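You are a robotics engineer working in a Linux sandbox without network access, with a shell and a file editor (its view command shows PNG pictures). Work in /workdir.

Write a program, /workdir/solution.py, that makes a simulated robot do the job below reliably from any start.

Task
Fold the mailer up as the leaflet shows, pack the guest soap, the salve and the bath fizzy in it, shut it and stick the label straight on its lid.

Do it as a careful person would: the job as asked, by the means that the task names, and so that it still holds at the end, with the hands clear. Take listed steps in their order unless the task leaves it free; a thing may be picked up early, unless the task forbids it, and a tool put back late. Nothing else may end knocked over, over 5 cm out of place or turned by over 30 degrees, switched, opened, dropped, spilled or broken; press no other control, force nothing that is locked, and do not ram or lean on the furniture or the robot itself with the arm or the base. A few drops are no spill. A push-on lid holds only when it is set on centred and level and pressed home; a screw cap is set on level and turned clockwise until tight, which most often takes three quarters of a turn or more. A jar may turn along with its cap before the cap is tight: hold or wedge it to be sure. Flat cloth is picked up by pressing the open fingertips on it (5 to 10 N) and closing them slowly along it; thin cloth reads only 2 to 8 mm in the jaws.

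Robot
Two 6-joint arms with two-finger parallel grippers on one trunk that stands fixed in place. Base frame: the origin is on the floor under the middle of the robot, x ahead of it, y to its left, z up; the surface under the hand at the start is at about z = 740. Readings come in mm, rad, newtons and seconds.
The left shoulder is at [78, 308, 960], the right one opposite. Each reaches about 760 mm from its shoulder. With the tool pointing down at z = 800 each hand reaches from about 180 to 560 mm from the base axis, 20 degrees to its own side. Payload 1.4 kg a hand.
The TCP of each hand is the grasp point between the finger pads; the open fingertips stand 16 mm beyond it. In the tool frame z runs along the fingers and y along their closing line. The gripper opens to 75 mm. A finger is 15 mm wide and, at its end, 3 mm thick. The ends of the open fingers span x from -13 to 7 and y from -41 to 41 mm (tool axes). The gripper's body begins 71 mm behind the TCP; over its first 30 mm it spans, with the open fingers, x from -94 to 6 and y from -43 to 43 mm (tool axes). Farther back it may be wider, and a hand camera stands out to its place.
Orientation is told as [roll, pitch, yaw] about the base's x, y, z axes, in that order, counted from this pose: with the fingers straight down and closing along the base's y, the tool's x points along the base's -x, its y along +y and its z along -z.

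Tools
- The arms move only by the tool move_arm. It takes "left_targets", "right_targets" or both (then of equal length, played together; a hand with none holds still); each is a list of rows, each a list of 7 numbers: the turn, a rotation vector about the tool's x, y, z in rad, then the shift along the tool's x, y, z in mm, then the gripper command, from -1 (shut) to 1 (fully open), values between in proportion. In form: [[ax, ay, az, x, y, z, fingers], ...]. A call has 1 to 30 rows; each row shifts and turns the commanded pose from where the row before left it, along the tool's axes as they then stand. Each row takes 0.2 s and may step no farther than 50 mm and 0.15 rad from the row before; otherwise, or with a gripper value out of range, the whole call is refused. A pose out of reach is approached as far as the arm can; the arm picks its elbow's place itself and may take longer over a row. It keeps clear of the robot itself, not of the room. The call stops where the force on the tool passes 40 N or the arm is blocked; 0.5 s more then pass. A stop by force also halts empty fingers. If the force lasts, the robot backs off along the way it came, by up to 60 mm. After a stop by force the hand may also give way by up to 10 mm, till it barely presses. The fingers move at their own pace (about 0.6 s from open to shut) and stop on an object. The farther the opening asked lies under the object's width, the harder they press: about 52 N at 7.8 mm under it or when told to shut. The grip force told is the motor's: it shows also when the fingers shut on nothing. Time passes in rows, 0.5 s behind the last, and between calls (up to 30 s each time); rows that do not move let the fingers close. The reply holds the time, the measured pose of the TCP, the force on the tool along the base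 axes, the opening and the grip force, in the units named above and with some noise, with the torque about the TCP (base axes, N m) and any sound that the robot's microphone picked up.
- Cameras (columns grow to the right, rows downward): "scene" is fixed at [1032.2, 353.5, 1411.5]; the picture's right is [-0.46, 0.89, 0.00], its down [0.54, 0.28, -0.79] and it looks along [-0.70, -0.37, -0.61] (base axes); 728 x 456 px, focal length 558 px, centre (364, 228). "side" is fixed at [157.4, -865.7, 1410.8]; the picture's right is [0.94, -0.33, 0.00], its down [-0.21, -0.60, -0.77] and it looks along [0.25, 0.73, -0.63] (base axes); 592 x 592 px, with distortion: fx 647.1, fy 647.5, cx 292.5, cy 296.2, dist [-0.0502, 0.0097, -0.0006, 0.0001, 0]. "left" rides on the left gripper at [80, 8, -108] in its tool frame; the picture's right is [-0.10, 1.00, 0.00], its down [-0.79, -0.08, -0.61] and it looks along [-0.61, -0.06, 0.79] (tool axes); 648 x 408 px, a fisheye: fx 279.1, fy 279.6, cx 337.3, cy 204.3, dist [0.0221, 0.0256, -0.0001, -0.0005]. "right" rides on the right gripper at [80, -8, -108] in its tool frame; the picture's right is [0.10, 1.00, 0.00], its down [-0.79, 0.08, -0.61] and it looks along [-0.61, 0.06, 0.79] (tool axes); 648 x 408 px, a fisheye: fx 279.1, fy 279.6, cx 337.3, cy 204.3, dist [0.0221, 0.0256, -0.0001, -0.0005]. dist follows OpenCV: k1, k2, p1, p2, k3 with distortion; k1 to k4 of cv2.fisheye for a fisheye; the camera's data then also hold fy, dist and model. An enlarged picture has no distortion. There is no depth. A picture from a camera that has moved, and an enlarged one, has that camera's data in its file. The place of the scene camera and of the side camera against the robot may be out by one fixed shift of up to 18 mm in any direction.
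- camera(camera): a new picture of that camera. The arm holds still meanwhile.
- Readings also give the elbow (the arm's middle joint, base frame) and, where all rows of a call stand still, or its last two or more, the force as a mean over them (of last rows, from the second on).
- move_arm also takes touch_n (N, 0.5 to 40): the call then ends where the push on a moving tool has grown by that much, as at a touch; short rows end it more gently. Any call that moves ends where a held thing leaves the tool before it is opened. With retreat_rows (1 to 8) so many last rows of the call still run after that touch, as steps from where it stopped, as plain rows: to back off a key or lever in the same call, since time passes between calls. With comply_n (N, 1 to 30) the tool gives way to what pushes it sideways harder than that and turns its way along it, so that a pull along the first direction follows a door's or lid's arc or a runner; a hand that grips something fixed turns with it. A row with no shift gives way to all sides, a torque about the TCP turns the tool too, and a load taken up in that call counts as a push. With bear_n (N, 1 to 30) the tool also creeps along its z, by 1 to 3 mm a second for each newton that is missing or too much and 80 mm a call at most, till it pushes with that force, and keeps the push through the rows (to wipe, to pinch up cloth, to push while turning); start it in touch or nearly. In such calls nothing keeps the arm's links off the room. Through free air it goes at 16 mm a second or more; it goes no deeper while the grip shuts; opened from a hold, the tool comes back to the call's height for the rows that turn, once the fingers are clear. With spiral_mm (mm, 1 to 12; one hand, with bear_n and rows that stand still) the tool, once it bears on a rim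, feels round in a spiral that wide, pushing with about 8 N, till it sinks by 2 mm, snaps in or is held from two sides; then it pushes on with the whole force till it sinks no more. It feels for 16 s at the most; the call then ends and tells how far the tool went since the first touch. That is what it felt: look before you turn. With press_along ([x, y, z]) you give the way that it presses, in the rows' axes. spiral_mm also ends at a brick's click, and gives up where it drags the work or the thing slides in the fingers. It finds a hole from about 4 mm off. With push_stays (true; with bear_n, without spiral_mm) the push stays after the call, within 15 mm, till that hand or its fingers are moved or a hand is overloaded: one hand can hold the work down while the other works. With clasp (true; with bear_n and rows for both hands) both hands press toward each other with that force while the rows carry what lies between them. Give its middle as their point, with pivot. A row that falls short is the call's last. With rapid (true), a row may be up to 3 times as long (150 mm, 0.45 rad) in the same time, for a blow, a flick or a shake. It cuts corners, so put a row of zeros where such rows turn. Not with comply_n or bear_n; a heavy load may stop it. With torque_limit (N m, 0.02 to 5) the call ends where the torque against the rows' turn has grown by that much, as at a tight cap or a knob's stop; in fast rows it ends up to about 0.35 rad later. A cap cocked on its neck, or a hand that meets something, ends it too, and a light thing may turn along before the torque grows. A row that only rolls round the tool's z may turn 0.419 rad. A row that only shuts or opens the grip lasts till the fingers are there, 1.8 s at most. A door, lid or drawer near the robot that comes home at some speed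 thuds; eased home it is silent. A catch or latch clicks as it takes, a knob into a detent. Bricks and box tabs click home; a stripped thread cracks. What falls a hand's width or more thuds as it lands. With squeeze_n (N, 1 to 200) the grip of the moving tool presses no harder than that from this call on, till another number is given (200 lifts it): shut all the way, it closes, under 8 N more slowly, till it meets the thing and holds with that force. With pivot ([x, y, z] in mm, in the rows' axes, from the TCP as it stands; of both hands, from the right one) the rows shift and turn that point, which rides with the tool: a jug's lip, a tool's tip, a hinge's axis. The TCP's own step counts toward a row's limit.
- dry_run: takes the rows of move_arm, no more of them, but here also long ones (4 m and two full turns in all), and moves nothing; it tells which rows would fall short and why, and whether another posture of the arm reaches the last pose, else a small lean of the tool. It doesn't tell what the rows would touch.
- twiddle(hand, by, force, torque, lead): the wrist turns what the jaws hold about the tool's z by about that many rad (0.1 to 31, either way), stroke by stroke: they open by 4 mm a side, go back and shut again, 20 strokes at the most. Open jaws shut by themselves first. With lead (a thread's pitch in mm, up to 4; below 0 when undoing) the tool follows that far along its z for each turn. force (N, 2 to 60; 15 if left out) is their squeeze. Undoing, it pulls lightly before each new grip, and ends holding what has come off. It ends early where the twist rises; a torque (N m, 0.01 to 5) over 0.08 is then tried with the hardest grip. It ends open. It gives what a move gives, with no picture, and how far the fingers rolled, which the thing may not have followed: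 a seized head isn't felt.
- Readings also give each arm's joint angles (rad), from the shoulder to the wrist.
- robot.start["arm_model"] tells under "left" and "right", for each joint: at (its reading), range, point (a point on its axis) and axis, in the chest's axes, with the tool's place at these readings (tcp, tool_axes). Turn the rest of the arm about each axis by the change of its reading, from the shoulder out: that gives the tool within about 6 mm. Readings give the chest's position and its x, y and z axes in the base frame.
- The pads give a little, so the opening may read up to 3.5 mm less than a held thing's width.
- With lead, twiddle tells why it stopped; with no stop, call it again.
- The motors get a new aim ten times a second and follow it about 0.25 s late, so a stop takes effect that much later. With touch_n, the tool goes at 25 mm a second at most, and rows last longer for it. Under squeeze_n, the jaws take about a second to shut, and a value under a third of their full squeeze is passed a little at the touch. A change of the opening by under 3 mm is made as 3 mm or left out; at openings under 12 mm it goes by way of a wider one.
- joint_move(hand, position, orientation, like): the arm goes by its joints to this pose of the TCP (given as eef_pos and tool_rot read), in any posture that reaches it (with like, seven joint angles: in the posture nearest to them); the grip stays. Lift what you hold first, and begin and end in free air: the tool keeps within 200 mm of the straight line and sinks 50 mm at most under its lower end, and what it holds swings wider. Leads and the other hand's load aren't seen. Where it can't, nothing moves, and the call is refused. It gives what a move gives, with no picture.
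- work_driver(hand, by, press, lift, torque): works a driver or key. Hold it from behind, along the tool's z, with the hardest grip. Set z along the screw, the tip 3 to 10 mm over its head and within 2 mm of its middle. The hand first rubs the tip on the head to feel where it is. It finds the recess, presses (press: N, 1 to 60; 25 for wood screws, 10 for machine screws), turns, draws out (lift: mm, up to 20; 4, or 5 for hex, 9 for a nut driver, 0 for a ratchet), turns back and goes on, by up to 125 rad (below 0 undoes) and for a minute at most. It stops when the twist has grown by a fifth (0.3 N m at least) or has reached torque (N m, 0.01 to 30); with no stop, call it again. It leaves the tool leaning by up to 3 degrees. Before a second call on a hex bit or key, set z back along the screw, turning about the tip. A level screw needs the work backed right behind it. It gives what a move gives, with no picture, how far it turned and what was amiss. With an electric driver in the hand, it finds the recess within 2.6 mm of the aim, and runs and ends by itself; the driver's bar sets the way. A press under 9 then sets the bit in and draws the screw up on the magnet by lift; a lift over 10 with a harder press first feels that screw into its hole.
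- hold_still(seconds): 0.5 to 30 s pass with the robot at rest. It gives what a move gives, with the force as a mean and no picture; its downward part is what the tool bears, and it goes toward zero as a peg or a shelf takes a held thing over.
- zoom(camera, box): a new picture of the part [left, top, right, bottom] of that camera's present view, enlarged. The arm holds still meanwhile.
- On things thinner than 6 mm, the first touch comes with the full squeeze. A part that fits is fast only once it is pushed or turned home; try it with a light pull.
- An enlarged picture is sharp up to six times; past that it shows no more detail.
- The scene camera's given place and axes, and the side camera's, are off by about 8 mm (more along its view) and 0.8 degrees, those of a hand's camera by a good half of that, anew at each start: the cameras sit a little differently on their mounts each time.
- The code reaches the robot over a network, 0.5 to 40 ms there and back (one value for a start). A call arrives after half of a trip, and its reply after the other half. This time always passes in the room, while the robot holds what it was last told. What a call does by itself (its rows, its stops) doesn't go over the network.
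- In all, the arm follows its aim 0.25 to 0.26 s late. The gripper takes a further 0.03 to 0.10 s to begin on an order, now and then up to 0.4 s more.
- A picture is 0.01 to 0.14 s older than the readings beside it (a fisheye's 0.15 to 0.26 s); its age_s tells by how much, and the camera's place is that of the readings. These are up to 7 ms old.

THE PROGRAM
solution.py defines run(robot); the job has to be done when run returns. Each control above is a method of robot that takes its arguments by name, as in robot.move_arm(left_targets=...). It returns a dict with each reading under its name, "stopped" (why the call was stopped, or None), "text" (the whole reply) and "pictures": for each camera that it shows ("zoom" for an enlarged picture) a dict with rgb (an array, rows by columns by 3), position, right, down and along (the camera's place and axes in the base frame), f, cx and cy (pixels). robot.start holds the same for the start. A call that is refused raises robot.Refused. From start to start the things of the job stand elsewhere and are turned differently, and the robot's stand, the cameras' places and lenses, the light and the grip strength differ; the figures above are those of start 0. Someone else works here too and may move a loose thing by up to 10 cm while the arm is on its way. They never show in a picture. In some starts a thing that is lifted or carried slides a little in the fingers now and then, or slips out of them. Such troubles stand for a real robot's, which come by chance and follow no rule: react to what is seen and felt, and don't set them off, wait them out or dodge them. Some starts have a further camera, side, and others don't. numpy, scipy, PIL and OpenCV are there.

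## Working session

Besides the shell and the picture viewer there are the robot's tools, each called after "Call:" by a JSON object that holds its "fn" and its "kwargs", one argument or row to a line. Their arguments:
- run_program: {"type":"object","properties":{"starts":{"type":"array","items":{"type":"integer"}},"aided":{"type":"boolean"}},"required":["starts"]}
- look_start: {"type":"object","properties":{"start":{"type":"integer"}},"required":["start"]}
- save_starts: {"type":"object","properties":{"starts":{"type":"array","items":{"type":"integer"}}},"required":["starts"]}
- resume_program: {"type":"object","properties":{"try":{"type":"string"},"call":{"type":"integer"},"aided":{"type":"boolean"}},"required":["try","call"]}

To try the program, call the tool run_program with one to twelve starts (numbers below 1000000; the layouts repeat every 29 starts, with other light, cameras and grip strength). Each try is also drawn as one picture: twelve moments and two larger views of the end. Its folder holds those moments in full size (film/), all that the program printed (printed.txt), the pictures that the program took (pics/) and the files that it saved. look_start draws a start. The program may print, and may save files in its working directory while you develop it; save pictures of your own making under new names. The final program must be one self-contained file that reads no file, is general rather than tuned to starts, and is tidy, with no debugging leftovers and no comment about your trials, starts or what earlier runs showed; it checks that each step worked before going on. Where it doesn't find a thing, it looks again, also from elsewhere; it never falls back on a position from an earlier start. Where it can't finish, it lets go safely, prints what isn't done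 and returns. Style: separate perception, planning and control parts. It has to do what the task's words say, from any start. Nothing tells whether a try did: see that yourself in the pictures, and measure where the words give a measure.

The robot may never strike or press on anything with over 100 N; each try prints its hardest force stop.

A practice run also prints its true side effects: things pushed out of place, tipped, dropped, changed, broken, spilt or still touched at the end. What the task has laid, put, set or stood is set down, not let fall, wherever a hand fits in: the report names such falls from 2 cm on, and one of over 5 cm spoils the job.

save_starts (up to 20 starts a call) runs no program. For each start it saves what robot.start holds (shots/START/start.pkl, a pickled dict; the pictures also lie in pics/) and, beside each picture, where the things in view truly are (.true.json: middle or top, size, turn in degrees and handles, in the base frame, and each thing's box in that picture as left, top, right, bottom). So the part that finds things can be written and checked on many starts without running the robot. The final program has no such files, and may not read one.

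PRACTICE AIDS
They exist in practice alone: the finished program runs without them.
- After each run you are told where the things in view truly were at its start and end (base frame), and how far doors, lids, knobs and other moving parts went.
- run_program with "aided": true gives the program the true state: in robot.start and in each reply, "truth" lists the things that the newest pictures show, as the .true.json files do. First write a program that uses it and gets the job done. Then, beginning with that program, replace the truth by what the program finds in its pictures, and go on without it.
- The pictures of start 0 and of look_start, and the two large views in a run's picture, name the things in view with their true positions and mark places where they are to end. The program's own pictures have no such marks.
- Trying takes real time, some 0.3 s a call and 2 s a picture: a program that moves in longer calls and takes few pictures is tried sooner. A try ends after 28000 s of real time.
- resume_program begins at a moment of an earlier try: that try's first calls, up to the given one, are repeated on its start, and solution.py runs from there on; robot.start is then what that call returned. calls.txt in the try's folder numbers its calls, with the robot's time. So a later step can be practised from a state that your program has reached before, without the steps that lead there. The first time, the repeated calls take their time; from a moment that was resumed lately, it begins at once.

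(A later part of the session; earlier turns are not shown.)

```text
truly, at the start (base frame, mm): mailer middle [273.0, -21.0, 741.0], turned -124.0 degrees; guest soap middle [457.0, 297.0, 757.0], turned 126.0 degrees; mailer inside top [276.0, -23.0, 743.0], turned -124.0 degrees; salve middle [534.0, 308.0, 756.0], turned 118.0 degrees; bath fizzy middle [537.0, 389.0, 756.0], turned -57.0 degrees; label middle [356.0, -434.0, 815.0], turned -94.0 degrees; body lotion bottle middle [267.0, 664.0, 842.0], turned 1.0 degrees; mailer back wall middle [344.0, -68.0, 741.0], turned to -0.0 degrees (shut 90.0, open 0.0); mailer front wall middle [202.0, 27.0, 741.0], turned to 0.0 degrees (shut 90.0, open 0.0); body lotion bottle middle [149.0, 666.0, 842.0], turned 0.0 degrees; mailer right outer wall middle [201.0, -126.0, 741.0], turned to -0.0 degrees (shut 90.0, open 0.0); mailer right back ear middle [275.0, -167.0, 741.0], turned to 0.0 degrees (shut 90.0, open 0.0); mailer right front ear middle [136.0, -73.0, 741.0], turned to -0.0 degrees (shut 90.0, open 0.0); body lotion bottle middle [210.0, 706.0, 842.0], turned 7.0 degrees; mailer right wall top middle [183.0, -153.0, 741.0], turned to 0.0 degrees (shut 90.0, open 0.0); mailer left outer wall middle [344.0, 85.0, 741.0], turned to -0.0 degrees (shut 90.0, open 0.0)
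truly, at the end (base frame, mm): mailer middle [403.0, -2.0, 741.0], turned -83.0 degrees; label middle [406.0, -23.0, 799.0], turned -83.0 degrees; label feeder middle [394.0, -437.0, 777.0], turned -94.0 degrees; mailer left wall top middle [391.0, 92.0, 800.0], turned to 80.3 degrees (shut 90.0, open 0.0); mailer right wall top middle [415.0, -97.0, 800.0], turned to 80.6 degrees (shut 90.0, open 0.0); mailer right front ear middle [383.0, -101.0, 770.0], turned to 89.5 degrees (shut 90.0, open 0.0); gift order tray middle [500.0, 331.0, 747.0], turned 121.0 degrees; mailer left front ear middle [360.0, 88.0, 770.0], turned to 89.5 degrees (shut 90.0, open 0.0); mailer left outer wall middle [391.0, 95.0, 771.0], turned to 89.6 degrees (shut 90.0, open 0.0); mailer right outer wall middle [415.0, -100.0, 771.0], turned to 89.6 degrees (shut 90.0, open 0.0); mailer left inner wall middle [392.0, 88.0, 772.0], turned to 98.9 degrees (shut 90.0, open 0.0); mailer left lid wing middle [393.0, 84.0, 776.0], turned to 89.5 degrees (shut 90.0, open 0.0); mailer right inner wall middle [414.0, -93.0, 772.0], turned to 98.6 degrees (shut 90.0, open 0.0); mailer right lid wing middle [414.0, -88.0, 776.0], turned to 91.4 degrees (shut 90.0, open 0.0); mailer front wall middle [346.0, -9.0, 770.0], turned to 89.1 degrees (shut 90.0, open 0.0); mailer tuck flap middle [349.0, -9.0, 769.0], turned to 88.5 degrees (shut 90.0, open 0.0)
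truly, parts that move: mailer back wall turns from 90 (shut) to 0 (open) degrees: -0 at the start, -0 to 92.5 on the way, 91.3 at the end; mailer front wall turns from 90 (shut) to 0 (open) degrees: 0 at the start, 0 to 98.9 on the way, 89.1 at the end; mailer right outer wall turns from 90 (shut) to 0 (open) degrees: -0 at the start, -6.2 to 90.4 on the way, 89.6 at the end; mailer right back ear turns from 90 (shut) to 0 (open) degrees: 0 at the start, 0 to 133.1 on the way, 89.5 at the end; mailer right front ear turns from 90 (shut) to 0 (open) degrees: -0 at the start, -0 to 159.8 on the way, 89.5 at the end; mailer right wall top turns from 90 (shut) to 0 (open) degrees: 0 at the start, -1.8 to 98.2 on the way, 80.6 at the end; mailer left outer wall turns from 90 (shut) to 0 (open) degrees: -0 at the start, -6.6 to 90.4 on the way, 89.6 at the end; mailer right lid wing turns from 90 (shut) to 0 (open) degrees: 0 at the start, -13.5 to 166.2 on the way, 91.4 at the end

start 246: the program ran to its end; ended at 899 s after 602 calls; force stops 0; side effects: none; picture: runs/120_start246/film.png
truly, at the start (base frame, mm): mailer middle [417.0, -109.0, 741.0], turned -101.0 degrees; guest soap middle [441.0, 313.0, 757.0], turned 26.0 degrees; mailer inside top [421.0, -110.0, 743.0], turned -101.0 degrees; salve middle [438.0, 236.0, 756.0], turned 18.0 degrees; bath fizzy middle [517.0, 218.0, 756.0], turned -157.0 degrees; label middle [548.0, -496.0, 815.0], turned -74.0 degrees; body lotion bottle middle [299.0, 616.0, 842.0], turned 0.0 degrees; body lotion bottle middle [182.0, 611.0, 842.0], turned 1.0 degrees; body lotion bottle middle [417.0, 614.0, 842.0], turned 1.0 degrees; body lotion bottle middle [359.0, 656.0, 842.0], turned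 7.0 degrees; body lotion bottle middle [124.0, 656.0, 842.0], turned 5.0 degrees; body wash bottle middle [418.0, 618.0, 1155.0], turned -3.0 degrees; body lotion bottle middle [476.0, 656.0, 842.0], turned 4.0 degrees; mailer right inner wall middle [381.0, -297.0, 741.0], turned to 0.0 degrees (shut 90.0, open 0.0); body lotion bottle middle [533.0, 611.0, 842.0], turned -2.0 degrees; gift order tray middle [462.0, 263.0, 747.0], turned 23.0 degrees
truly, at the end (base frame, mm): label middle [383.0, -26.0, 799.0], turned -91.0 degrees; mailer right wall top middle [381.0, -102.0, 800.0], turned to 81.9 degrees (shut 90.0, open 0.0); gift order tray middle [463.0, 263.0, 747.0], turned 23.0 degrees; mailer right front ear middle [349.0, -101.0, 770.0], turned to 89.5 degrees (shut 90.0, open 0.0); mailer left wall top middle [385.0, 88.0, 800.0], turned to 81.2 degrees (shut 90.0, open 0.0); mailer right outer wall middle [380.0, -105.0, 771.0], turned to 89.6 degrees (shut 90.0, open 0.0); mailer right inner wall middle [381.0, -98.0, 772.0], turned to 97.3 degrees (shut 90.0, open 0.0); mailer right lid wing middle [381.0, -94.0, 776.0], turned to 90.6 degrees (shut 90.0, open 0.0); mailer left outer wall middle [385.0, 91.0, 771.0], turned to 89.6 degrees (shut 90.0, open 0.0); mailer left inner wall middle [385.0, 84.0, 772.0], turned to 98.0 degrees (shut 90.0, open 0.0); mailer left lid wing middle [385.0, 80.0, 776.0], turned to 89.0 degrees (shut 90.0, open 0.0); body lotion bottle middle [299.0, 616.0, 842.0], turned 0.0 degrees; body lotion bottle middle [182.0, 611.0, 842.0], turned 1.0 degrees; mailer lid middle [383.0, -7.0, 797.0], turned to 91.1 degrees (shut 90.0, open 0.0); body lotion bottle middle [417.0, 614.0, 842.0], turned 1.0 degrees; mailer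 front wall middle [326.0, -6.0, 770.0], turned to 89.1 degrees (shut 90.0, open 0.0)
truly, parts that move: mailer right inner wall turns from 90 (shut) to 0 (open) degrees: 0 at the start, -1 to 101.4 on the way, 97.3 at the end; mailer right front ear turns from 90 (shut) to 0 (open) degrees: -0 at the start, -0 to 160 on the way, 89.5 at the end; mailer right wall top turns from 90 (shut) to 0 (open) degrees: 0 at the start, -1.6 to 99.2 on the way, 81.9 at the end; mailer right outer wall turns from 90 (shut) to 0 (open) degrees: -0 at the start, -5.1 to 90.4 on the way, 89.6 at the end; mailer right back ear turns from 90 (shut) to 0 (open) degrees: 0 at the start, 0 to 137.6 on the way, 89.5 at the end; mailer front wall turns from 90 (shut) to 0 (open) degrees: 0 at the start, 0 to 90.4 on the way, 89.1 at the end; mailer left inner wall turns from 90 (shut) to 0 (open) degrees: 0 at the start, -1.5 to 101.7 on the way, 98 at the end; mailer left front ear turns from 90 (shut) to 0 (open) degrees: -0 at the start, -0 to 145.7 on the way, 89.5 at the end

start 248: the program ran to its end; ended at 979 s after 645 calls; force stops 0; side effects: none; picture: runs/120_start248/film.png
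truly, at the start (base frame, mm): mailer middle [432.0, -14.0, 741.0], turned -86.0 degrees; guest soap middle [553.0, 353.0, 757.0], turned 9.0 degrees; mailer inside top [436.0, -14.0, 743.0], turned -86.0 degrees; salve middle [528.0, 280.0, 756.0], turned 1.0 degrees; bath fizzy middle [598.0, 240.0, 756.0], turned -174.0 degrees; label middle [525.0, -379.0, 815.0], turned -122.0 degrees; body wash bottle middle [249.0, 667.0, 1155.0], turned 3.0 degrees; mailer front wall middle [347.0, -20.0, 741.0], turned to 0.0 degrees (shut 90.0, open 0.0); body wash bottle middle [133.0, 669.0, 1155.0], turned 0.0 degrees; mailer right front ear middle [356.0, -139.0, 741.0], turned to -0.0 degrees (shut 90.0, open 0.0); body wash bottle middle [368.0, 668.0, 1155.0], turned -3.0 degrees; body lotion bottle middle [249.0, 666.0, 842.0], turned 0.0 degrees; body wash bottle middle [191.0, 713.0, 1155.0], turned 1.0 degrees; mailer left front ear middle [339.0, 100.0, 741.0], turned to -0.0 degrees (shut 90.0, open 0.0); body wash bottle middle [309.0, 713.0, 1155.0], turned -1.0 degrees; body lotion bottle middle [132.0, 661.0, 842.0], turned 1.0 degrees
truly, at the end (base frame, mm): mailer middle [372.0, -7.0, 741.0], turned -90.0 degrees; label middle [370.0, -27.0, 799.0], turned -90.0 degrees; mailer right wall top middle [371.0, -102.0, 800.0], turned to 81.2 degrees (shut 90.0, open 0.0); mailer left wall top middle [373.0, 88.0, 800.0], turned to 80.5 degrees (shut 90.0, open 0.0); mailer right outer wall middle [371.0, -106.0, 771.0], turned to 89.6 degrees (shut 90.0, open 0.0); mailer right inner wall middle [371.0, -98.0, 772.0], turned to 98.0 degrees (shut 90.0, open 0.0); mailer right lid wing middle [372.0, -94.0, 776.0], turned to 91.1 degrees (shut 90.0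, open 0.0); mailer left front ear middle [341.0, 88.0, 770.0], turned to 89.5 degrees (shut 90.0, open 0.0); mailer left outer wall middle [373.0, 92.0, 771.0], turned to 89.6 degrees (shut 90.0, open 0.0); mailer left inner wall middle [373.0, 84.0, 772.0], turned to 98.7 degrees (shut 90.0, open 0.0); mailer left lid wing middle [373.0, 80.0, 776.0], turned to 89.7 degrees (shut 90.0, open 0.0); label feeder middle [557.0, -399.0, 777.0], turned -122.0 degrees; gift order tray middle [559.0, 298.0, 747.0], turned 6.0 degrees; mailer lid middle [372.0, -7.0, 797.0], turned to 91.1 degrees (shut 90.0, open 0.0); mailer front wall middle [315.0, -7.0, 770.0], turned to 89.1 degrees (shut 90.0, open 0.0); mailer tuck flap middle [318.0, -7.0, 769.0], turned to 88.5 degrees (shut 90.0, open 0.0)
truly, parts that move: mailer front wall turns from 90 (shut) to 0 (open) degrees: 0 at the start, 0 to 89.5 on the way, 89.1 at the end; mailer right front ear turns from 90 (shut) to 0 (open) degrees: -0 at the start, -0 to 159.1 on the way, 89.5 at the end; mailer left front ear turns from 90 (shut) to 0 (open) degrees: -0 at the start, -0 to 142 on the way, 89.5 at the end; mailer left inner wall turns from 90 (shut) to 0 (open) degrees: 0 at the start, -1.2 to 109.8 on the way, 98.7 at the end; mailer right inner wall turns from 90 (shut) to 0 (open) degrees: 0 at the start, -0.7 to 110.3 on the way, 98 at the end; mailer right wall top turns from 90 (shut) to 0 (open) degrees: 0 at the start, -1.2 to 99.1 on the way, 81.2 at the end; mailer left wall top turns from 90 (shut) to 0 (open) degrees: 0 at the start, -1.8 to 99.3 on the way, 80.5 at the end; mailer right outer wall turns from 90 (shut) to 0 (open) degrees: -0 at the start, -4.2 to 90.4 on the way, 89.6 at the end

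start 250: the program ran to its end; ended at 961 s after 622 calls; force stops 0; side effects: none; picture: runs/120_start250/film.png
truly, at the start (base frame, mm): mailer middle [493.0, -88.0, 741.0], turned -122.0 degrees; guest soap middle [539.0, 281.0, 757.0], turned 161.0 degrees; mailer inside top [496.0, -90.0, 743.0], turned -122.0 degrees; salve middle [596.0, 333.0, 756.0], turned 153.0 degrees; bath fizzy middle [553.0, 402.0, 756.0], turned -22.0 degrees; label middle [501.0, -384.0, 815.0], turned -114.0 degrees; mailer right front ear middle [358.0, -144.0, 741.0], turned to -0.0 degrees (shut 90.0, open 0.0); body wash bottle middle [299.0, 667.0, 1155.0], turned 3.0 degrees; body lotion bottle middle [182.0, 661.0, 842.0], turned 1.0 degrees; body wash bottle middle [183.0, 669.0, 1155.0], turned 0.0 degrees; body lotion bottle middle [299.0, 666.0, 842.0], turned 0.0 degrees; mailer right outer wall middle [425.0, -195.0, 741.0], turned to -0.0 degrees (shut 90.0, open 0.0); mailer right wall top middle [407.0, -223.0, 741.0], turned to 0.0 degrees (shut 90.0, open 0.0); mailer front wall middle [421.0, -42.0, 741.0], turned to 0.0 degrees (shut 90.0, open 0.0); mailer right inner wall middle [390.0, -249.0, 741.0], turned to 0.0 degrees (shut 90.0, open 0.0); body wash bottle middle [418.0, 668.0, 1155.0], turned -3.0 degrees
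truly, at the end (base frame, mm): mailer middle [382.0, -19.0, 741.0], turned -88.0 degrees; label middle [383.0, -42.0, 799.0], turned -88.0 degrees; mailer right wall top middle [384.0, -114.0, 800.0], turned to 80.7 degrees (shut 90.0, open 0.0); mailer right outer wall middle [384.0, -118.0, 771.0], turned to 89.6 degrees (shut 90.0, open 0.0); mailer right inner wall middle [384.0, -111.0, 772.0], turned to 98.5 degrees (shut 90.0, open 0.0); mailer right lid wing middle [384.0, -106.0, 776.0], turned to 91.4 degrees (shut 90.0, open 0.0); mailer left wall top middle [379.0, 76.0, 800.0], turned to 80.7 degrees (shut 90.0, open 0.0); mailer right back ear middle [415.0, -113.0, 769.0], turned to 89.5 degrees (shut 90.0, open 0.0); mailer left outer wall middle [379.0, 79.0, 771.0], turned to 89.6 degrees (shut 90.0, open 0.0); mailer left inner wall middle [379.0, 72.0, 772.0], turned to 98.5 degrees (shut 90.0, open 0.0); mailer left lid wing middle [379.0, 68.0, 776.0], turned to 89.0 degrees (shut 90.0, open 0.0); label feeder middle [535.0, -400.0, 777.0], turned -114.0 degrees; mailer left back ear middle [410.0, 77.0, 769.0], turned to 89.5 degrees (shut 90.0, open 0.0); mailer lid middle [382.0, -19.0, 797.0], turned to 91.1 degrees (shut 90.0, open 0.0); gift order tray middle [560.0, 332.0, 747.0], turned 158.0 degrees; mailer front wall middle [325.0, -21.0, 770.0], turned to 89.1 degrees (shut 90.0, open 0.0)
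truly, parts that move: mailer right front ear turns from 90 (shut) to 0 (open) degrees: -0 at the start, -0 to 162.2 on the way, 89.5 at the end; mailer right outer wall turns from 90 (shut) to 0 (open) degrees: -0 at the start, -6 to 90.4 on the way, 89.6 at the end; mailer right wall top turns from 90 (shut) to 0 (open) degrees: 0 at the start, -1.8 to 99 on the way, 80.7 at the end; mailer front wall turns from 90 (shut) to 0 (open) degrees: 0 at the start, 0 to 96.7 on the way, 89.1 at the end; mailer right inner wall turns from 90 (shut) to 0 (open) degrees: 0 at the start, -1.2 to 110.2 on the way, 98.5 at the end; mailer right back ear turns from 90 (shut) to 0 (open) degrees: 0 at the start, 0 to 135.7 on the way, 89.5 at the end; mailer right lid wing turns from 90 (shut) to 0 (open) degrees: 0 at the start, -14.3 to 162.9 on the way, 91.4 at the end; mailer left front ear turns from 90 (shut) to 0 (open) degrees: -0 at the start, -0 to 141.3 on the way, 89.5 at the end

start 252: the program ran to its end; ended at 888 s after 603 calls; force stops 0; side effects: none; picture: runs/120_start252/film.png
truly, at the start (base frame, mm): mailer middle [368.0, -17.0, 741.0], turned -105.0 degrees; guest soap middle [515.0, 324.0, 757.0], turned -102.0 degrees; mailer inside top [372.0, -19.0, 743.0], turned -105.0 degrees; salve middle [457.0, 374.0, 756.0], turned -110.0 degrees; bath fizzy middle [394.0, 323.0, 756.0], turned 75.0 degrees; label middle [526.0, -415.0, 815.0], turned -97.0 degrees; mailer right front ear middle [255.0, -111.0, 741.0], turned to -0.0 degrees (shut 90.0, open 0.0); mailer front wall middle [286.0, 5.0, 741.0], turned to 0.0 degrees (shut 90.0, open 0.0); mailer right outer wall middle [335.0, -140.0, 741.0], turned to -0.0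 degrees (shut 90.0, open 0.0); mailer left front ear middle [319.0, 120.0, 741.0], turned to -0.0 degrees (shut 90.0, open 0.0); mailer right wall top middle [326.0, -172.0, 741.0], turned to 0.0 degrees (shut 90.0, open 0.0); mailer left inner wall middle [419.0, 167.0, 741.0], turned to 0.0 degrees (shut 90.0, open 0.0); mailer left wall top middle [411.0, 137.0, 741.0], turned to 0.0 degrees (shut 90.0, open 0.0); mailer right inner wall middle [318.0, -202.0, 741.0], turned to 0.0 degrees (shut 90.0, open 0.0); mailer left outer wall middle [402.0, 106.0, 741.0], turned to -0.0 degrees (shut 90.0, open 0.0); mailer right back ear middle [418.0, -155.0, 741.0], turned to 0.0 degrees (shut 90.0, open 0.0)
truly, at the end (base frame, mm): mailer middle [381.0, -8.0, 741.0], turned -91.0 degrees; label middle [385.0, -31.0, 799.0], turned -90.0 degrees; mailer right wall top middle [380.0, -103.0, 800.0], turned to 80.7 degrees (shut 90.0, open 0.0); gift order tray middle [463.0, 339.0, 747.0], turned -105.0 degrees; mailer left wall top middle [383.0, 87.0, 800.0], turned to 80.5 degrees (shut 90.0, open 0.0); mailer right front ear middle [348.0, -103.0, 770.0], turned to 89.5 degrees (shut 90.0, open 0.0); mailer right outer wall middle [380.0, -107.0, 771.0], turned to 89.6 degrees (shut 90.0, open 0.0); mailer right inner wall middle [380.0, -100.0, 772.0], turned to 98.5 degrees (shut 90.0, open 0.0); mailer right lid wing middle [380.0, -95.0, 776.0], turned to 91.2 degrees (shut 90.0, open 0.0); mailer left front ear middle [351.0, 87.0, 770.0], turned to 89.5 degrees (shut 90.0, open 0.0); mailer left outer wall middle [383.0, 90.0, 771.0], turned to 89.6 degrees (shut 90.0, open 0.0); mailer left inner wall middle [383.0, 83.0, 772.0], turned to 98.7 degrees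 (shut 90.0, open 0.0); mailer left lid wing middle [383.0, 79.0, 776.0], turned to 89.0 degrees (shut 90.0, open 0.0); label feeder middle [564.0, -420.0, 777.0], turned -97.0 degrees; mailer lid middle [381.0, -8.0, 797.0], turned to 91.1 degrees (shut 90.0, open 0.0); mailer front wall middle [324.0, -7.0, 770.0], turned to 89.2 degrees (shut 90.0, open 0.0)
truly, parts that move: mailer right front ear turns from 90 (shut) to 0 (open) degrees: -0 at the start, -0 to 161.1 on the way, 89.5 at the end; mailer front wall turns from 90 (shut) to 0 (open) degrees: 0 at the start, 0 to 96.8 on the way, 89.2 at the end; mailer right outer wall turns from 90 (shut) to 0 (open) degrees: -0 at the start, -6 to 90.4 on the way, 89.6 at the end; mailer left front ear turns from 90 (shut) to 0 (open) degrees: -0 at the start, -0 to 144.6 on the way, 89.5 at the end; mailer right wall top turns from 90 (shut) to 0 (open) degrees: 0 at the start, -1.9 to 99.1 on the way, 80.7 at the end; mailer left inner wall turns from 90 (shut) to 0 (open) degrees: 0 at the start, -1.4 to 104.9 on the way, 98.7 at the end; mailer left wall top turns from 90 (shut) to 0 (open) degrees: 0 at the start, -2 to 99.1 on the way, 80.5 at the end; mailer right inner wall turns from 90 (shut) to 0 (open) degrees: 0 at the start, -1.3 to 109.4 on the way, 98.5 at the end

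start 253: the program ran to its end; ended at 992 s after 668 calls; force stops 0; side effects: none; picture: runs/120_start253/film.png
truly, at the start (base frame, mm): mailer middle [272.0, -73.0, 741.0], turned -116.0 degrees; guest soap middle [321.0, 335.0, 757.0], turned 75.0 degrees; mailer inside top [275.0, -75.0, 743.0], turned -116.0 degrees; salve middle [377.0, 282.0, 756.0], turned 67.0 degrees; bath fizzy middle [442.0, 330.0, 756.0], turned -108.0 degrees; label middle [431.0, -492.0, 815.0], turned -60.0 degrees; body wash bottle middle [218.0, 618.0, 1155.0], turned -3.0 degrees; body wash bottle middle [335.0, 622.0, 1155.0], turned 0.0 degrees; mailer back wall middle [349.0, -110.0, 741.0], turned to -0.0 degrees (shut 90.0, open 0.0); body wash bottle middle [276.0, 663.0, 1155.0], turned 7.0 degrees; body lotion bottle middle [217.0, 614.0, 842.0], turned 1.0 degrees; mailer right back ear middle [296.0, -218.0, 741.0], turned to 0.0 degrees (shut 90.0, open 0.0); mailer lid middle [424.0, -147.0, 741.0], turned to -0.0 degrees (shut 90.0, open 0.0); body lotion bottle middle [334.0, 611.0, 842.0], turned -2.0 degrees; mailer right outer wall middle [217.0, -189.0, 741.0], turned to -0.0 degrees (shut 90.0, open 0.0); mailer left back ear middle [399.0, -2.0, 741.0], turned to 0.0 degrees (shut 90.0, open 0.0)
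truly, at the end (base frame, mm): mailer middle [415.0, 2.0, 741.0], turned -78.0 degrees; label middle [420.0, -16.0, 799.0], turned -78.0 degrees; gift order tray middle [373.0, 318.0, 747.0], turned 72.0 degrees; mailer left wall top middle [395.0, 95.0, 800.0], turned to 80.4 degrees (shut 90.0, open 0.0); label feeder middle [464.0, -473.0, 777.0], turned -60.0 degrees; mailer left front ear middle [364.0, 89.0, 770.0], turned to 89.5 degrees (shut 90.0, open 0.0); mailer left outer wall middle [394.0, 99.0, 771.0], turned to 89.6 degrees (shut 90.0, open 0.0); mailer right wall top middle [435.0, -91.0, 800.0], turned to 80.7 degrees (shut 90.0, open 0.0); mailer left inner wall middle [396.0, 92.0, 772.0], turned to 98.8 degrees (shut 90.0, open 0.0); mailer right front ear middle [403.0, -97.0, 770.0], turned to 89.5 degrees (shut 90.0, open 0.0); mailer left lid wing middle [397.0, 88.0, 776.0], turned to 89.0 degrees (shut 90.0, open 0.0); mailer right outer wall middle [435.0, -94.0, 771.0], turned to 89.6 degrees (shut 90.0, open 0.0); mailer right inner wall middle [434.0, -87.0, 772.0], turned to 98.5 degrees (shut 90.0, open 0.0); mailer right lid wing middle [433.0, -82.0, 776.0], turned to 91.2 degrees (shut 90.0, open 0.0); body lotion bottle middle [334.0, 611.0, 842.0], turned -2.0 degrees; body lotion bottle middle [217.0, 614.0, 842.0], turned 1.0 degrees
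truly, parts that move: mailer back wall turns from 90 (shut) to 0 (open) degrees: -0 at the start, -0 to 91.3 on the way, 91.3 at the end; mailer right back ear turns from 90 (shut) to 0 (open) degrees: 0 at the start, 0 to 138.3 on the way, 89.5 at the end; mailer lid turns from 90 (shut) to 0 (open) degrees: -0 at the start, -2.4 to 91.2 on the way, 91.1 at the end; mailer right outer wall turns from 90 (shut) to 0 (open) degrees: -0 at the start, -6.8 to 90.4 on the way, 89.6 at the end; mailer left back ear turns from 90 (shut) to 0 (open) degrees: 0 at the start, -0.6 to 128.7 on the way, 89.5 at the end; mailer right lid wing turns from 90 (shut) to 0 (open) degrees: 0 at the start, -13.8 to 168.6 on the way, 91.2 at the end; mailer right inner wall turns from 90 (shut) to 0 (open) degrees: 0 at the start, -1.3 to 106.8 on the way, 98.5 at the end; mailer right wall top turns from 90 (shut) to 0 (open) degrees: 0 at the start, -2 to 99 on the way, 80.7 at the end

start 255: the program ran to its end; ended at 944 s after 618 calls; force stops 0; side effects: none; picture: runs/120_start255/film.png
truly, at the start (base frame, mm): mailer middle [333.0, -32.0, 741.0], turned -76.0 degrees; guest soap middle [529.0, 332.0, 757.0], turned 48.0 degrees; mailer inside top [337.0, -31.0, 743.0], turned -76.0 degrees; salve middle [554.0, 259.0, 756.0], turned 40.0 degrees; bath fizzy middle [634.0, 272.0, 756.0], turned -135.0 degrees; label middle [389.0, -414.0, 815.0], turned -85.0 degrees; body lotion bottle middle [199.0, 616.0, 842.0], turned 0.0 degrees; body lotion bottle middle [317.0, 614.0, 842.0], turned 1.0 degrees; mailer front wall middle [251.0, -52.0, 741.0], turned to 0.0 degrees (shut 90.0, open 0.0); body lotion bottle middle [259.0, 656.0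, 842.0], turned 7.0 degrees; body wash bottle middle [199.0, 618.0, 1155.0], turned 3.0 degrees; body wash bottle middle [318.0, 618.0, 1155.0], turned -3.0 degrees; mailer right front ear middle [281.0, -168.0, 741.0], turned to -0.0 degrees (shut 90.0, open 0.0); body lotion bottle middle [82.0, 611.0, 842.0], turned 1.0 degrees; mailer left front ear middle [222.0, 64.0, 741.0], turned to -0.0 degrees (shut 90.0, open 0.0); mailer right outer wall middle [365.0, -155.0, 741.0], turned to -0.0 degrees (shut 90.0, open 0.0)
truly, at the end (base frame, mm): mailer middle [379.0, -11.0, 741.0], turned -90.0 degrees; label middle [378.0, -33.0, 799.0], turned -89.0 degrees; label feeder middle [427.0, -411.0, 777.0], turned -85.0 degrees; mailer right wall top middle [379.0, -107.0, 800.0], turned to 80.9 degrees (shut 90.0, open 0.0); mailer left wall top middle [379.0, 84.0, 800.0], turned to 80.5 degrees (shut 90.0, open 0.0); mailer right outer wall middle [379.0, -110.0, 771.0], turned to 89.6 degrees (shut 90.0, open 0.0); mailer right inner wall middle [379.0, -103.0, 772.0], turned to 98.3 degrees (shut 90.0, open 0.0); mailer right lid wing middle [379.0, -98.0, 776.0], turned to 90.9 degrees (shut 90.0, open 0.0); mailer left front ear middle [347.0, 84.0, 770.0], turned to 89.5 degrees (shut 90.0, open 0.0); mailer left outer wall middle [379.0, 87.0, 771.0], turned to 89.6 degrees (shut 90.0, open 0.0); mailer left inner wall middle [379.0, 80.0, 772.0], turned to 98.7 degrees (shut 90.0, open 0.0); mailer left lid wing middle [379.0, 76.0, 776.0], turned to 89.0 degrees (shut 90.0, open 0.0); body lotion bottle middle [317.0, 614.0, 842.0], turned 1.0 degrees; body wash bottle middle [318.0, 618.0, 1155.0], turned -3.0 degrees; mailer lid middle [379.0, -11.0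, 797.0], turned to 91.1 degrees (shut 90.0, open 0.0); gift order tray middle [567.0, 293.0, 747.0], turned 45.0 degrees
truly, parts that move: mailer front wall turns from 90 (shut) to 0 (open) degrees: 0 at the start, 0 to 96.9 on the way, 89.1 at the end; mailer right front ear turns from 90 (shut) to 0 (open) degrees: -0 at the start, -0 to 157.4 on the way, 89.5 at the end; mailer left front ear turns from 90 (shut) to 0 (open) degrees: -0 at the start, -0 to 145.5 on the way, 89.5 at the end; mailer right outer wall turns from 90 (shut) to 0 (open) degrees: -0 at the start, -7.2 to 90.4 on the way, 89.6 at the end; mailer right inner wall turns from 90 (shut) to 0 (open) degrees: 0 at the start, -1.8 to 110.3 on the way, 98.3 at the end; mailer right wall top turns from 90 (shut) to 0 (open) degrees: 0 at the start, -2.4 to 99 on the way, 80.9 at the end; mailer left inner wall turns from 90 (shut) to 0 (open) degrees: 0 at the start, -1.3 to 110.4 on the way, 98.7 at the end; mailer left wall top turns from 90 (shut) to 0 (open) degrees: 0 at the start, -1.9 to 99 on the way, 80.5 at the end

start 257: the program ran to its end; ended at 1103 s after 719 calls; force stops 0; side effects: none; picture: runs/120_start257/film.png
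truly, at the start (base frame, mm): mailer middle [202.0, -131.0, 741.0], turned -95.0 degrees; guest soap middle [456.0, 316.0, 757.0], turned -14.0 degrees; mailer inside top [206.0, -132.0, 743.0], turned -95.0 degrees; salve middle [404.0, 258.0, 756.0], turned -22.0 degrees; bath fizzy middle [453.0, 194.0, 756.0], turned 163.0 degrees; label middle [303.0, -533.0, 815.0], turned -111.0 degrees; mailer lid middle [371.0, -147.0, 741.0], turned to -0.0 degrees (shut 90.0, open 0.0); mailer right lid wing middle [362.0, -255.0, 741.0], turned to 0.0 degrees (shut 90.0, open 0.0); mailer back wall middle [287.0, -139.0, 741.0], turned to -0.0 degrees (shut 90.0, open 0.0); mailer right back ear middle [275.0, -259.0, 741.0], turned to 0.0 degrees (shut 90.0, open 0.0); mailer tuck flap middle [451.0, -155.0, 741.0], turned to -0.0 degrees (shut 90.0, open 0.0); mailer left inner wall middle [220.0, 59.0, 741.0], turned to 0.0 degrees (shut 90.0, open 0.0); mailer left wall top middle [217.0, 28.0, 741.0], turned to 0.0 degrees (shut 90.0, open 0.0); mailer left lid wing middle [382.0, -40.0, 741.0], turned to 0.0 degrees (shut 90.0, open 0.0); mailer left back ear middle [297.0, -20.0, 741.0], turned to 0.0 degrees (shut 90.0, open 0.0); mailer left outer wall middle [214.0, -4.0, 741.0], turned to -0.0 degrees (shut 90.0, open 0.0)
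truly, at the end (base frame, mm): mailer middle [401.0, 4.0, 741.0], turned -84.0 degrees; label middle [405.0, -16.0, 799.0], turned -84.0 degrees; gift order tray middle [440.0, 263.0, 747.0], turned -17.0 degrees; mailer left wall top middle [392.0, 99.0, 800.0], turned to 81.6 degrees (shut 90.0, open 0.0); body lotion bottle middle [334.0, 561.0, 842.0], turned -2.0 degrees; mailer right wall top middle [410.0, -91.0, 800.0], turned to 81.6 degrees (shut 90.0, open 0.0); body lotion bottle middle [217.0, 564.0, 842.0], turned 1.0 degrees; body wash bottle middle [335.0, 572.0, 1155.0], turned 0.0 degrees; mailer left outer wall middle [392.0, 102.0, 771.0], turned to 89.6 degrees (shut 90.0, open 0.0); body wash bottle middle [218.0, 568.0, 1155.0], turned -3.0 degrees; mailer left inner wall middle [392.0, 95.0, 772.0], turned to 97.6 degrees (shut 90.0, open 0.0); mailer left lid wing middle [393.0, 91.0, 776.0], turned to 89.7 degrees (shut 90.0, open 0.0); label feeder middle [338.0, -547.0, 777.0], turned -111.0 degrees; mailer right outer wall middle [411.0, -94.0, 771.0], turned to 89.6 degrees (shut 90.0, open 0.0); mailer right inner wall middle [410.0, -87.0, 772.0], turned to 97.6 degrees (shut 90.0, open 0.0); mailer right lid wing middle [410.0, -82.0, 776.0], turned to 90.4 degrees (shut 90.0, open 0.0)
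truly, parts that move: mailer lid turns from 90 (shut) to 0 (open) degrees: -0 at the start, -2.9 to 91.4 on the way, 90.9 at the end; mailer right lid wing turns from 90 (shut) to 0 (open) degrees: 0 at the start, -13.6 to 161.4 on the way, 90.4 at the end; mailer back wall turns from 90 (shut) to 0 (open) degrees: -0 at the start, -0 to 91.3 on the way, 91 at the end; mailer right back ear turns from 90 (shut) to 0 (open) degrees: 0 at the start, 0 to 137.5 on the way, 89.5 at the end; mailer tuck flap turns from 90 (shut) to 0 (open) degrees: -0 at the start, -0.2 to 142.4 on the way, 88.7 at the end; mailer left inner wall turns from 90 (shut) to 0 (open) degrees: 0 at the start, -1.1 to 109.3 on the way, 97.6 at the end; mailer left wall top turns from 90 (shut) to 0 (open) degrees: 0 at the start, -1.7 to 99.1 on the way, 81.6 at the end; mailer left lid wing turns from 90 (shut) to 0 (open) degrees: 0 at the start, 0 to 159.3 on the way, 89.7 at the end

start 260: the program ran to its end; ended at 944 s after 649 calls; force stops 0; side effects: none; picture: runs/120_start260/film.png
truly, at the start (base frame, mm): mailer middle [275.0, -7.0, 741.0], turned -92.0 degrees; guest soap middle [546.0, 341.0, 757.0], turned -68.0 degrees; mailer inside top [279.0, -7.0, 743.0], turned -92.0 degrees; salve middle [469.0, 350.0, 756.0], turned -76.0 degrees; bath fizzy middle [446.0, 272.0, 756.0], turned 109.0 degrees; label middle [444.0, -452.0, 815.0], turned -93.0 degrees; body lotion bottle middle [267.0, 614.0, 842.0], turned 1.0 degrees; body lotion bottle middle [149.0, 616.0, 842.0], turned 0.0 degrees; body lotion bottle middle [209.0, 656.0, 842.0], turned 7.0 degrees; body wash bottle middle [268.0, 618.0, 1155.0], turned -3.0 degrees; body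 lotion bottle middle [326.0, 656.0, 842.0], turned 4.0 degrees; body lotion bottle middle [383.0, 611.0, 842.0], turned -2.0 degrees; body wash bottle middle [149.0, 618.0, 1155.0], turned 3.0 degrees; mailer right outer wall middle [270.0, -135.0, 741.0], turned to -0.0 degrees (shut 90.0, open 0.0); mailer front wall middle [190.0, -4.0, 741.0], turned to 0.0 degrees (shut 90.0, open 0.0); body wash bottle middle [208.0, 663.0, 1155.0], turned -1.0 degrees
truly, at the end (base frame, mm): mailer middle [352.0, -1.0, 741.0], turned -106.0 degrees; guest soap middle [361.0, -5.0, 755.0], turned 166.0 degrees; mailer inside top [356.0, -2.0, 743.0], turned -106.0 degrees; salve middle [375.0, 48.0, 754.0], turned -171.0 degrees; bath fizzy middle [345.0, -59.0, 754.0], turned 50.0 degrees; label middle [444.0, -452.0, 815.0], turned -93.0 degrees; mailer right lid wing middle [325.0, -83.0, 814.0], turned to 90.8 degrees (shut 90.0, open 0.0); mailer right wall top middle [325.0, -92.0, 800.0], turned to 80.4 degrees (shut 90.0, open 0.0); mailer left lid wing middle [374.0, 83.0, 814.0], turned to 90.8 degrees (shut 90.0, open 0.0); mailer left wall top middle [379.0, 91.0, 800.0], turned to 80.1 degrees (shut 90.0, open 0.0); mailer right outer wall middle [324.0, -95.0, 771.0], turned to 89.6 degrees (shut 90.0, open 0.0); mailer right back ear middle [355.0, -100.0, 769.0], turned to 89.5 degrees (shut 90.0, open 0.0); mailer left front ear middle [349.0, 100.0, 769.0], turned to 89.5 degrees (shut 90.0, open 0.0); mailer right inner wall middle [326.0, -88.0, 772.0], turned to 98.8 degrees (shut 90.0, open 0.0); mailer right front ear middle [295.0, -83.0, 769.0], turned to 89.5 degrees (shut 90.0, open 0.0); gift order tray middle [494.0, 323.0, 747.0], turned -71.0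 degrees
truly, parts that move: mailer right outer wall turns from 90 (shut) to 0 (open) degrees: -0 at the start, -6.5 to 90.4 on the way, 89.6 at the end; mailer front wall turns from 90 (shut) to 0 (open) degrees: 0 at the start, 0 to 95.9 on the way, 90.4 at the end; mailer right inner wall turns from 90 (shut) to 0 (open) degrees: 0 at the start, -1.4 to 109 on the way, 98.8 at the end; mailer left inner wall turns from 90 (shut) to 0 (open) degrees: 0 at the start, -1.1 to 109.4 on the way, 99.1 at the end; mailer right wall top turns from 90 (shut) to 0 (open) degrees: 0 at the start, -2 to 98.7 on the way, 80.4 at the end; mailer left wall top turns from 90 (shut) to 0 (open) degrees: 0 at the start, -1.7 to 99.1 on the way, 80.1 at the end; mailer left outer wall turns from 90 (shut) to 0 (open) degrees: -0 at the start, -5 to 90.4 on the way, 89.6 at the end; mailer right back ear turns from 90 (shut) to 0 (open) degrees: 0 at the start, 0 to 135.2 on the way, 89.5 at the end
```

```bash
cd /workdir && cp tmp/solution_117.py solution.py; ./sum.sh 120 | cut -c1-200; grep -H "tuck_stands_up\|INJECTED" runs/120_start*/log.txt | cut -c6-100
```

```text
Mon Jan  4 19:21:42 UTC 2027
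213 MISHAP press_lid_home the tuck has sprung out of the box
213 MISHAP press_lid_home the tuck has sprung out of the box
213 MISHAP press_lid_home the tuck has sprung out of the box
213 FAILED shut the lid the tuck has sprung out of the box
257 MISHAP raise_walls an arm was held up (out of reach)
257 !![170] left hand out of reach (row 4: the arm would meet the robot's body; short by 12.0 mm and 0.0 rad)
257 !![172] left hand out of reach (row 1: the arm would meet the robot's body; short by 26.0 mm and 0.0 rad)
260 MISHAP press_lid_home the tuck has sprung out of the box
260 MISHAP press_lid_home the tuck has sprung out of the box
260 MISHAP press_lid_home the tuck has sprung out of the box
260 FAILED shut the lid the tuck has sprung out of the box
241 [22.5  1.1 -1. ]  244 [21.  -0.5 -0. ]  245 [21.2  0.4  0. ]  246 [19.   0.3  0. ]  248 [20. -2.  0.]  250 [23.   0.2  0. ]  252 [22.9  4.4  1. ]  253 [18.6  1.1  0. ]  255 [22. -1.  1.]  257 [20.
120_start213/log.txt:INJECTED tuck
120_start213/log.txt:    tuck_stands_up (np.False_, (0.46)) 0.1s
120_start241/log.txt:    tuck_stands_up (np.False_, (0.09)) 0.1s
120_start244/log.txt:    tuck_stands_up (np.False_, (0.04)) 0.1s
120_start245/log.txt:    tuck_stands_up (np.False_, (0.12)) 0.1s
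120_start246/log.txt:    tuck_stands_up (np.False_, (0.07)) 0.1s
120_start248/log.txt:    tuck_stands_up (np.False_, (0.08)) 0.1s
120_start250/log.txt:    tuck_stands_up (np.False_, (0.06)) 0.1s
120_start252/log.txt:    tuck_stands_up (np.False_, (0.09)) 0.1s
120_start253/log.txt:    tuck_stands_up (np.False_, (0.02)) 0.1s
120_start255/log.txt:    tuck_stands_up (np.False_, (0.0)) 0.1s
120_start257/log.txt:    tuck_stands_up (np.False_, (0.05)) 0.1s
120_start260/log.txt:INJECTED tuck
120_start260/log.txt:    tuck_stands_up (np.False_, (0.43)) 0.1s
```

```bash
cd /workdir && cat > tmp/e.py <<'E'
from rep import *
cut('src/34_folded.py','''    outline = apply(box @ panel_frames(angles | {"tuck": 44})''','''> 0.7''','''    outer_part = apply(box @ panel_frames(angles | {"tuck": 44})["tuck"] @ pose((30, 252, 0)), rim(rectangle(40, 16), 0))
    return Silhouette([view], ("teal", "wood")).share([outer_part]) ''')
E
PYTHONPATH=. python tmp/e.py; sed -i 's/share(\[outer_part\]) *\(> 0.7\)\?$/share([outer_part]) > 0.4/' src/34_folded.py; tail -9 src/34_folded.py; python build.py >/dev/null; cp tmp/solution_117.py solution.py; cat > tmp/d8.py <<'E'
from vw import *
for d in sorted(glob.glob('runs/120_start*/views.pkl')):
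    out=[]
    for v in load(d[:-10],'roll_tuck_in'):
        if v.cam=='left':
            v.rgb=v.rgb*v.gain
            out.append(round(Silhouette([v],("teal","wood")).share([apply(v.box@panel_frames(v.angles|{"tuck":44})["tuck"]@pose((30,252,0)),rim(rectangle(40,16),0))]),2))
    print(d[5:17],*out)
E
./py tmp/d8.py; ./lg.sh 120 213 shut_lid press_lid_home | cut -c1-150; ./lg.sh 120 250 shut_lid press_lid_home | cut -c1-150;  ./lg.sh 120 257 place_blank fold_right_ears | cut -c1-170
```

```text
    return max(states, key=merit)


def tuck_stands_up(view, box, angles):
    """Whether a picture from before the box shows the tuck over the open lid."""
    outer_part = apply(box @ panel_frames(angles | {"tuck": 44})["tuck"] @ pose((30, 252, 0)), rim(rectangle(40, 16), 0))
    return Silhouette([view], ("teal", "wood")).share([outer_part]) > 0.4


120_start213 1.0 0.76
120_start241 1.0 0.0
120_start244 1.0 0.0
120_start245 1.0 0.0
120_start246 1.0 0.0
120_start248 1.0 0.0
120_start250 1.0 0.0
120_start252 1.0 0.0
120_start253 1.0 0.0
120_start255 1.0 0.0
120_start257 1.0 0.0
120_start260 1.0 0.55
===== shut_lid call 511
INJECTED tuck
#518   observe roll_tuck_in right 379,-6,-93 moved 2,-2,-1   
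#519 roll_tuck_in R(39,47,134) F(2,-3,1) g35.1 | lf=95 | off -3,-2,-3
    tuck_stands_up (np.False_, (0.46))
    held_off 0.6
#523 release_flap L(-86,-22,111) F(3,4,-4) g20.0 | off -3,-2,-3
#525 swing_lid_down R(37,0,110) F(-1,1,5) g35.4 | lid=34 tuck=50 | off -3,-5,-2
#530   observe swing_lid_down None 373,-4,-95 moved -3,-6,-2 lid=33(34) pitch=-1(0)   1.0s
#531 swing_lid_down R(34,-41,55) F(2,0,9) g64.5 | tuck=-62 lid=89 | off -6,7,-6
#532 held L(-306,-111,218) F(1,1,-2) g0.0 R(34,-41,55) F(3,0,10) g64.3 | off -6,7,-6
#533 swing_lid_down R(37,-55,167) F(-1,0,-3) g63.7 | tuck=-27 lid=52 | off -5,5,-6
===== press_lid_home call 534
===== shut_lid call 521
#528   observe roll_tuck_in right 385,-19,-87 moved 4,2,1   
#529 roll_tuck_in R(35,51,139) F(3,-7,2) g35.5 | lf=88 tuck=140 | off -1,2,1
    tuck_stands_up (np.False_, (0.06))
    held_off 5.2
#533 release_flap L(-90,-21,114) F(3,3,-5) g20.2 | off -1,2,1
#535 swing_lid_down R(35,-1,108) F(0,1,4) g34.9 | tuck=144 lid=38 back=91 | off -1,2,1
#540   observe swing_lid_down None 387,-20,-85 moved 1,2,2 lid=38(38) pitch=-2(0)  
   !![541] stopped in row 6 (right hand): the held thing left the tool; 
#543 swing_lid_down R(33,-49,55) F(2,-2,12) g63.0 | lid=91 tuck=89 | off -3,-4,-3
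#544 held L(-339,-69,220) F(0,0,0) g0.0 R(33,-49,55) F(2,-2,12) g63.0 | off -3,-4,-3
#545 swing_lid_down R(31,-53,169) F(0,0,-3) g63.0 | off -3,-4,-3
===== press_lid_home call 546
===== place_blank call 93
    plan_place flat 200,-138,-95 (-11) -> 215,-46,-70 (19) 3.8s
#100 place_blank L(-141,-1,12) F(0,0,3) g0.0 R(195,0,12) F(0,-1,2) g0.0 
#101 place_blank L(-192,-35,3) F(5,6,10) g0.0 R(120,70,2) F(4,-4,8) g0.0 | off -46,8,15
#103 place_blank L(-191,-36,8) F(0,1,-3) g0.0 R(120,70,7) F(-1,3,-2) g0.0 | off -47,8,15
#104 place_blank L(-192,-37,82) F(0,1,-3) g0.0 R(120,70,80) F(-1,1,-3) g0.0 | off -47,8,15
#114   observe place_blank None 212,-92,-80 moved -46,7,15    3.8s
#116 place_blank L(-119,85,12) F(-3,-3,2) g0.0 R(193,1,11) F(0,-1,2) g0.0 
#117 place_blank L(-182,77,0) F(6,3,8) g0.0 R(133,60,1) F(3,-5,6) g0.0 | off -33,17,9
#119 place_blank L(-182,76,6) F(1,2,-3) g0.0 R(134,61,6) F(-1,2,-3) g0.0 | off -33,17,9
#120 place_blank L(-182,75,80) F(0,1,-3) g0.0 R(134,61,80) F(0,2,-3) g0.0 | off -33,17,9
#130   observe place_blank None 222,-57,-71 moved -33,16,9    4.2s
#132 place_blank L(-119,84,12) F(-1,1,3) g0.0 R(194,1,11) F(0,0,3) g0.0 
#133 place_blank L(-131,84,0) F(6,2,8) g0.0 R(181,3,1) F(5,2,8) g0.0 
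#135 place_blank L(-131,83,6) F(1,2,-3) g0.0 R(181,3,6) F(1,-1,-3) g0.0 
#136 place_blank L(-132,83,79) F(0,0,-4) g0.0 R(180,2,80) F(1,1,-2) g0.0 
#143 place_blank L(-120,85,10) F(-2,0,3) g0.0 R(195,1,11) F(0,-1,3) g0.0 
#144 place_blank L(-131,85,-1) F(3,1,13) g0.0 R(183,4,1) F(5,0,8) g0.0 
#146 place_blank L(-130,85,5) F(4,2,-3) g0.0 R(178,4,6) F(0,3,-3) g0.0 
#147 place_blank L(-130,84,78) F(1,0,-3) g0.0 R(179,3,81) F(-1,0,-4) g0.0 
===== raise_walls call 154
    plan_place walls 222,-55,-71 (-66) -> 368,-85,-103 (20) 3.3s
    plan_heave ['0,65,14', '90,32,14', '51,25,14', '26,52,14']
#163 take_flap R(110,170,1) F(8,6,8) g40.6 
#164 take_flap R(87,171,34) F(-1,7,-3) g40.0 | rf=10 
#165 held L(-37,170,-1) F(-4,3,16) g0.0 R(85,170,35) F(0,1,-2) g40.0 
#166 take_flap R(96,176,22) F(2,12,1) g2.2 | rf=65 
   !![170] left hand out of reach, approached as far as the arm can: row 4 (row 4: the arm would meet the robot's body; short by 12.0 mm and 0.0 rad)
   !![172] left hand out of reach, approached as far as the arm can: row 1 (row 1: the arm would meet the robot's body; short by 26.0 mm and 0.0 rad)
MISHAP raise_walls an arm was held up (out of reach)
#172 at L(-11,-4,38) F(-1,-1,3) g0.0 R(96,176,22) F(0,7,1) g2.2 
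#178 let_go L(-25,-4,113) F(0,0,-2) g0.0 
#179 let_go R(115,235,79) F(0,4,-3) g26.2 | rf=36 | off -7,7,3
#186   observe  None 226,-47,-68 moved -7,7,3 front=0(1) back=0(0) rf=37  
----- raise_walls again
    plan_place walls 226,-47,-68 (-65) -> 368,-85,-103 (20) 3.4s
    plan_heave ['0,65,8', '86,40,8', '49,25,8', '24,52,8']
#195 take_flap R(101,171,2) F(4,5,9) g40.2 | rf=29 | off 0,1,-1
#196 take_flap R(84,170,33) F(2,0,-4) g40.1 | rf=63 | off 0,1,-1
#197 held L(-36,171,-1) F(-5,-1,16) g0.0 R(84,170,33) F(1,1,-4) g40.1 | off 0,1,-1
#198 take_flap R(95,176,22) F(2,8,3) g2.2 | off 0,1,-1
#203 heave R(103,52,119) F(1,2,2) g2.2 | rf=41 back=84 lid=2 | off 1,0,-1
#204 held L(16,-7,2) F(-5,-1,20) g0.0 R(103,52,119) F(0,2,2) g2.2 | off 1,0,-1
#205 heave R(105,126,95) F(-4,-7,-2) g2.2 | rf=26 back=50 lid=-3 | off 1,0,-1
#208 carry R(106,127,95) F(0,1,1) g2.2 | off 2,1,0
#209 carry R(105,126,96) F(-3,-4,0) g2.2 | back=48 | off -1,0,0 z2 tilt1
#210 carry R(105,127,97) F(-1,2,-2) g2.2 | lid=1 | off -2,2,-1 z2 tilt1
    plan_heave ['49,50,8', '90,24,8', '51,25,8', '26,45,8']
#212 catch_wall R(100,160,76) F(0,-7,1) g2.2 | rf=42 lid=-1 back=40 | off -2,10,-2 z21 tilt14
#217   observe catch_wall left 374,-83,-104 moved -3,6,-2 pitch=13(14) roll=-3 back=40(40) ERR -0.9,-4.5,0.1 
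#218 catch_wall L(-68,-81,21) F(-3,-4,2) g43.9 | off 1,5,0 z19 tilt13
#219 catch_wall L(-68,-74,38) F(4,3,-2) g6.6 R(105,131,94) F(0,4,-4) g2.2 | rf=25 front=43 lid=3 back=54 | off -1,4,0 z9 tilt8
    plan_second_heave ((56, 24, 26), (116, -7, 26), (76, -13, 26))
#221 set_back_wall R(89,118,106) F(1,-4,-1) g50.9 | rf=44 lid=1 back=48 | off -2,5,1 z10 tilt8
#226   observe set_back_wall None 376,-81,-103 moved -2,1,1 pitch=6(8) roll=-1 back=46(48) rf=47(44) ERR -0.0,-3.9,0.1 
    plan_second_heave (((51.429918277782114), 24, 26), (116, -7, 26), (76, -13, 26))
#227 set_back_wall R(105,125,100) F(-2,-4,0) g2.2 | rf=24 back=57 | off 0,2,0 z9 tilt7
#229 set_back_wall R(106,4,110) F(1,4,-1) g2.2 | rf=-8 front=48 lid=6 | off 0,-5,-1 z6 tilt6
#230 held L(-69,-81,34) F(2,1,-1) g6.5 R(106,4,110) F(1,4,-1) g2.2 | off 0,-5,-1 z6 tilt6
#231 set_back_wall R(106,89,116) F(-3,-6,1) g2.2 | rf=-14 lid=3 | off 0,-2,0 z9 tilt6
#232 held L(-67,-79,35) F(3,2,-2) g6.5 R(106,89,116) F(-2,-6,0) g2.2 | off 0,-2,0 z9 tilt6
#233 set_back_wall R(146,90,138) F(1,1,0) g49.6 | rf=3 lid=1 | off 2,-3,-1 z7 tilt6
#238   observe set_back_wall None 370,-81,-104 moved 1,-6,-1 pitch=5(6) roll=0 back=59(60) rf=3(3) ERR -0.5,-2.7,0.2 
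#239 set_front_wall L(-67,-46,40) F(-3,-7,3) g6.5 | front=88 back=59 | off 1,14,1 z6 tilt5
#240 held L(-67,-46,40) F(-3,-5,2) g6.4 R(142,93,138) F(0,1,-1) g49.6 | off 1,14,1 z6 tilt5
#241 set_front_wall L(-69,-82,33) F(4,4,-2) g2.4 | front=60 | off 0,-11,-1 z4 tilt3
#242 leave_front_wall L(-75,-98,72) F(2,3,-2) g43.8 | front=50 | off 0,-10,-1
#247   observe raise_walls left 363,-80,-104 moved -1,-12,0 front=49(50) back=59(58)  
===== fold_right_ears call 248
```

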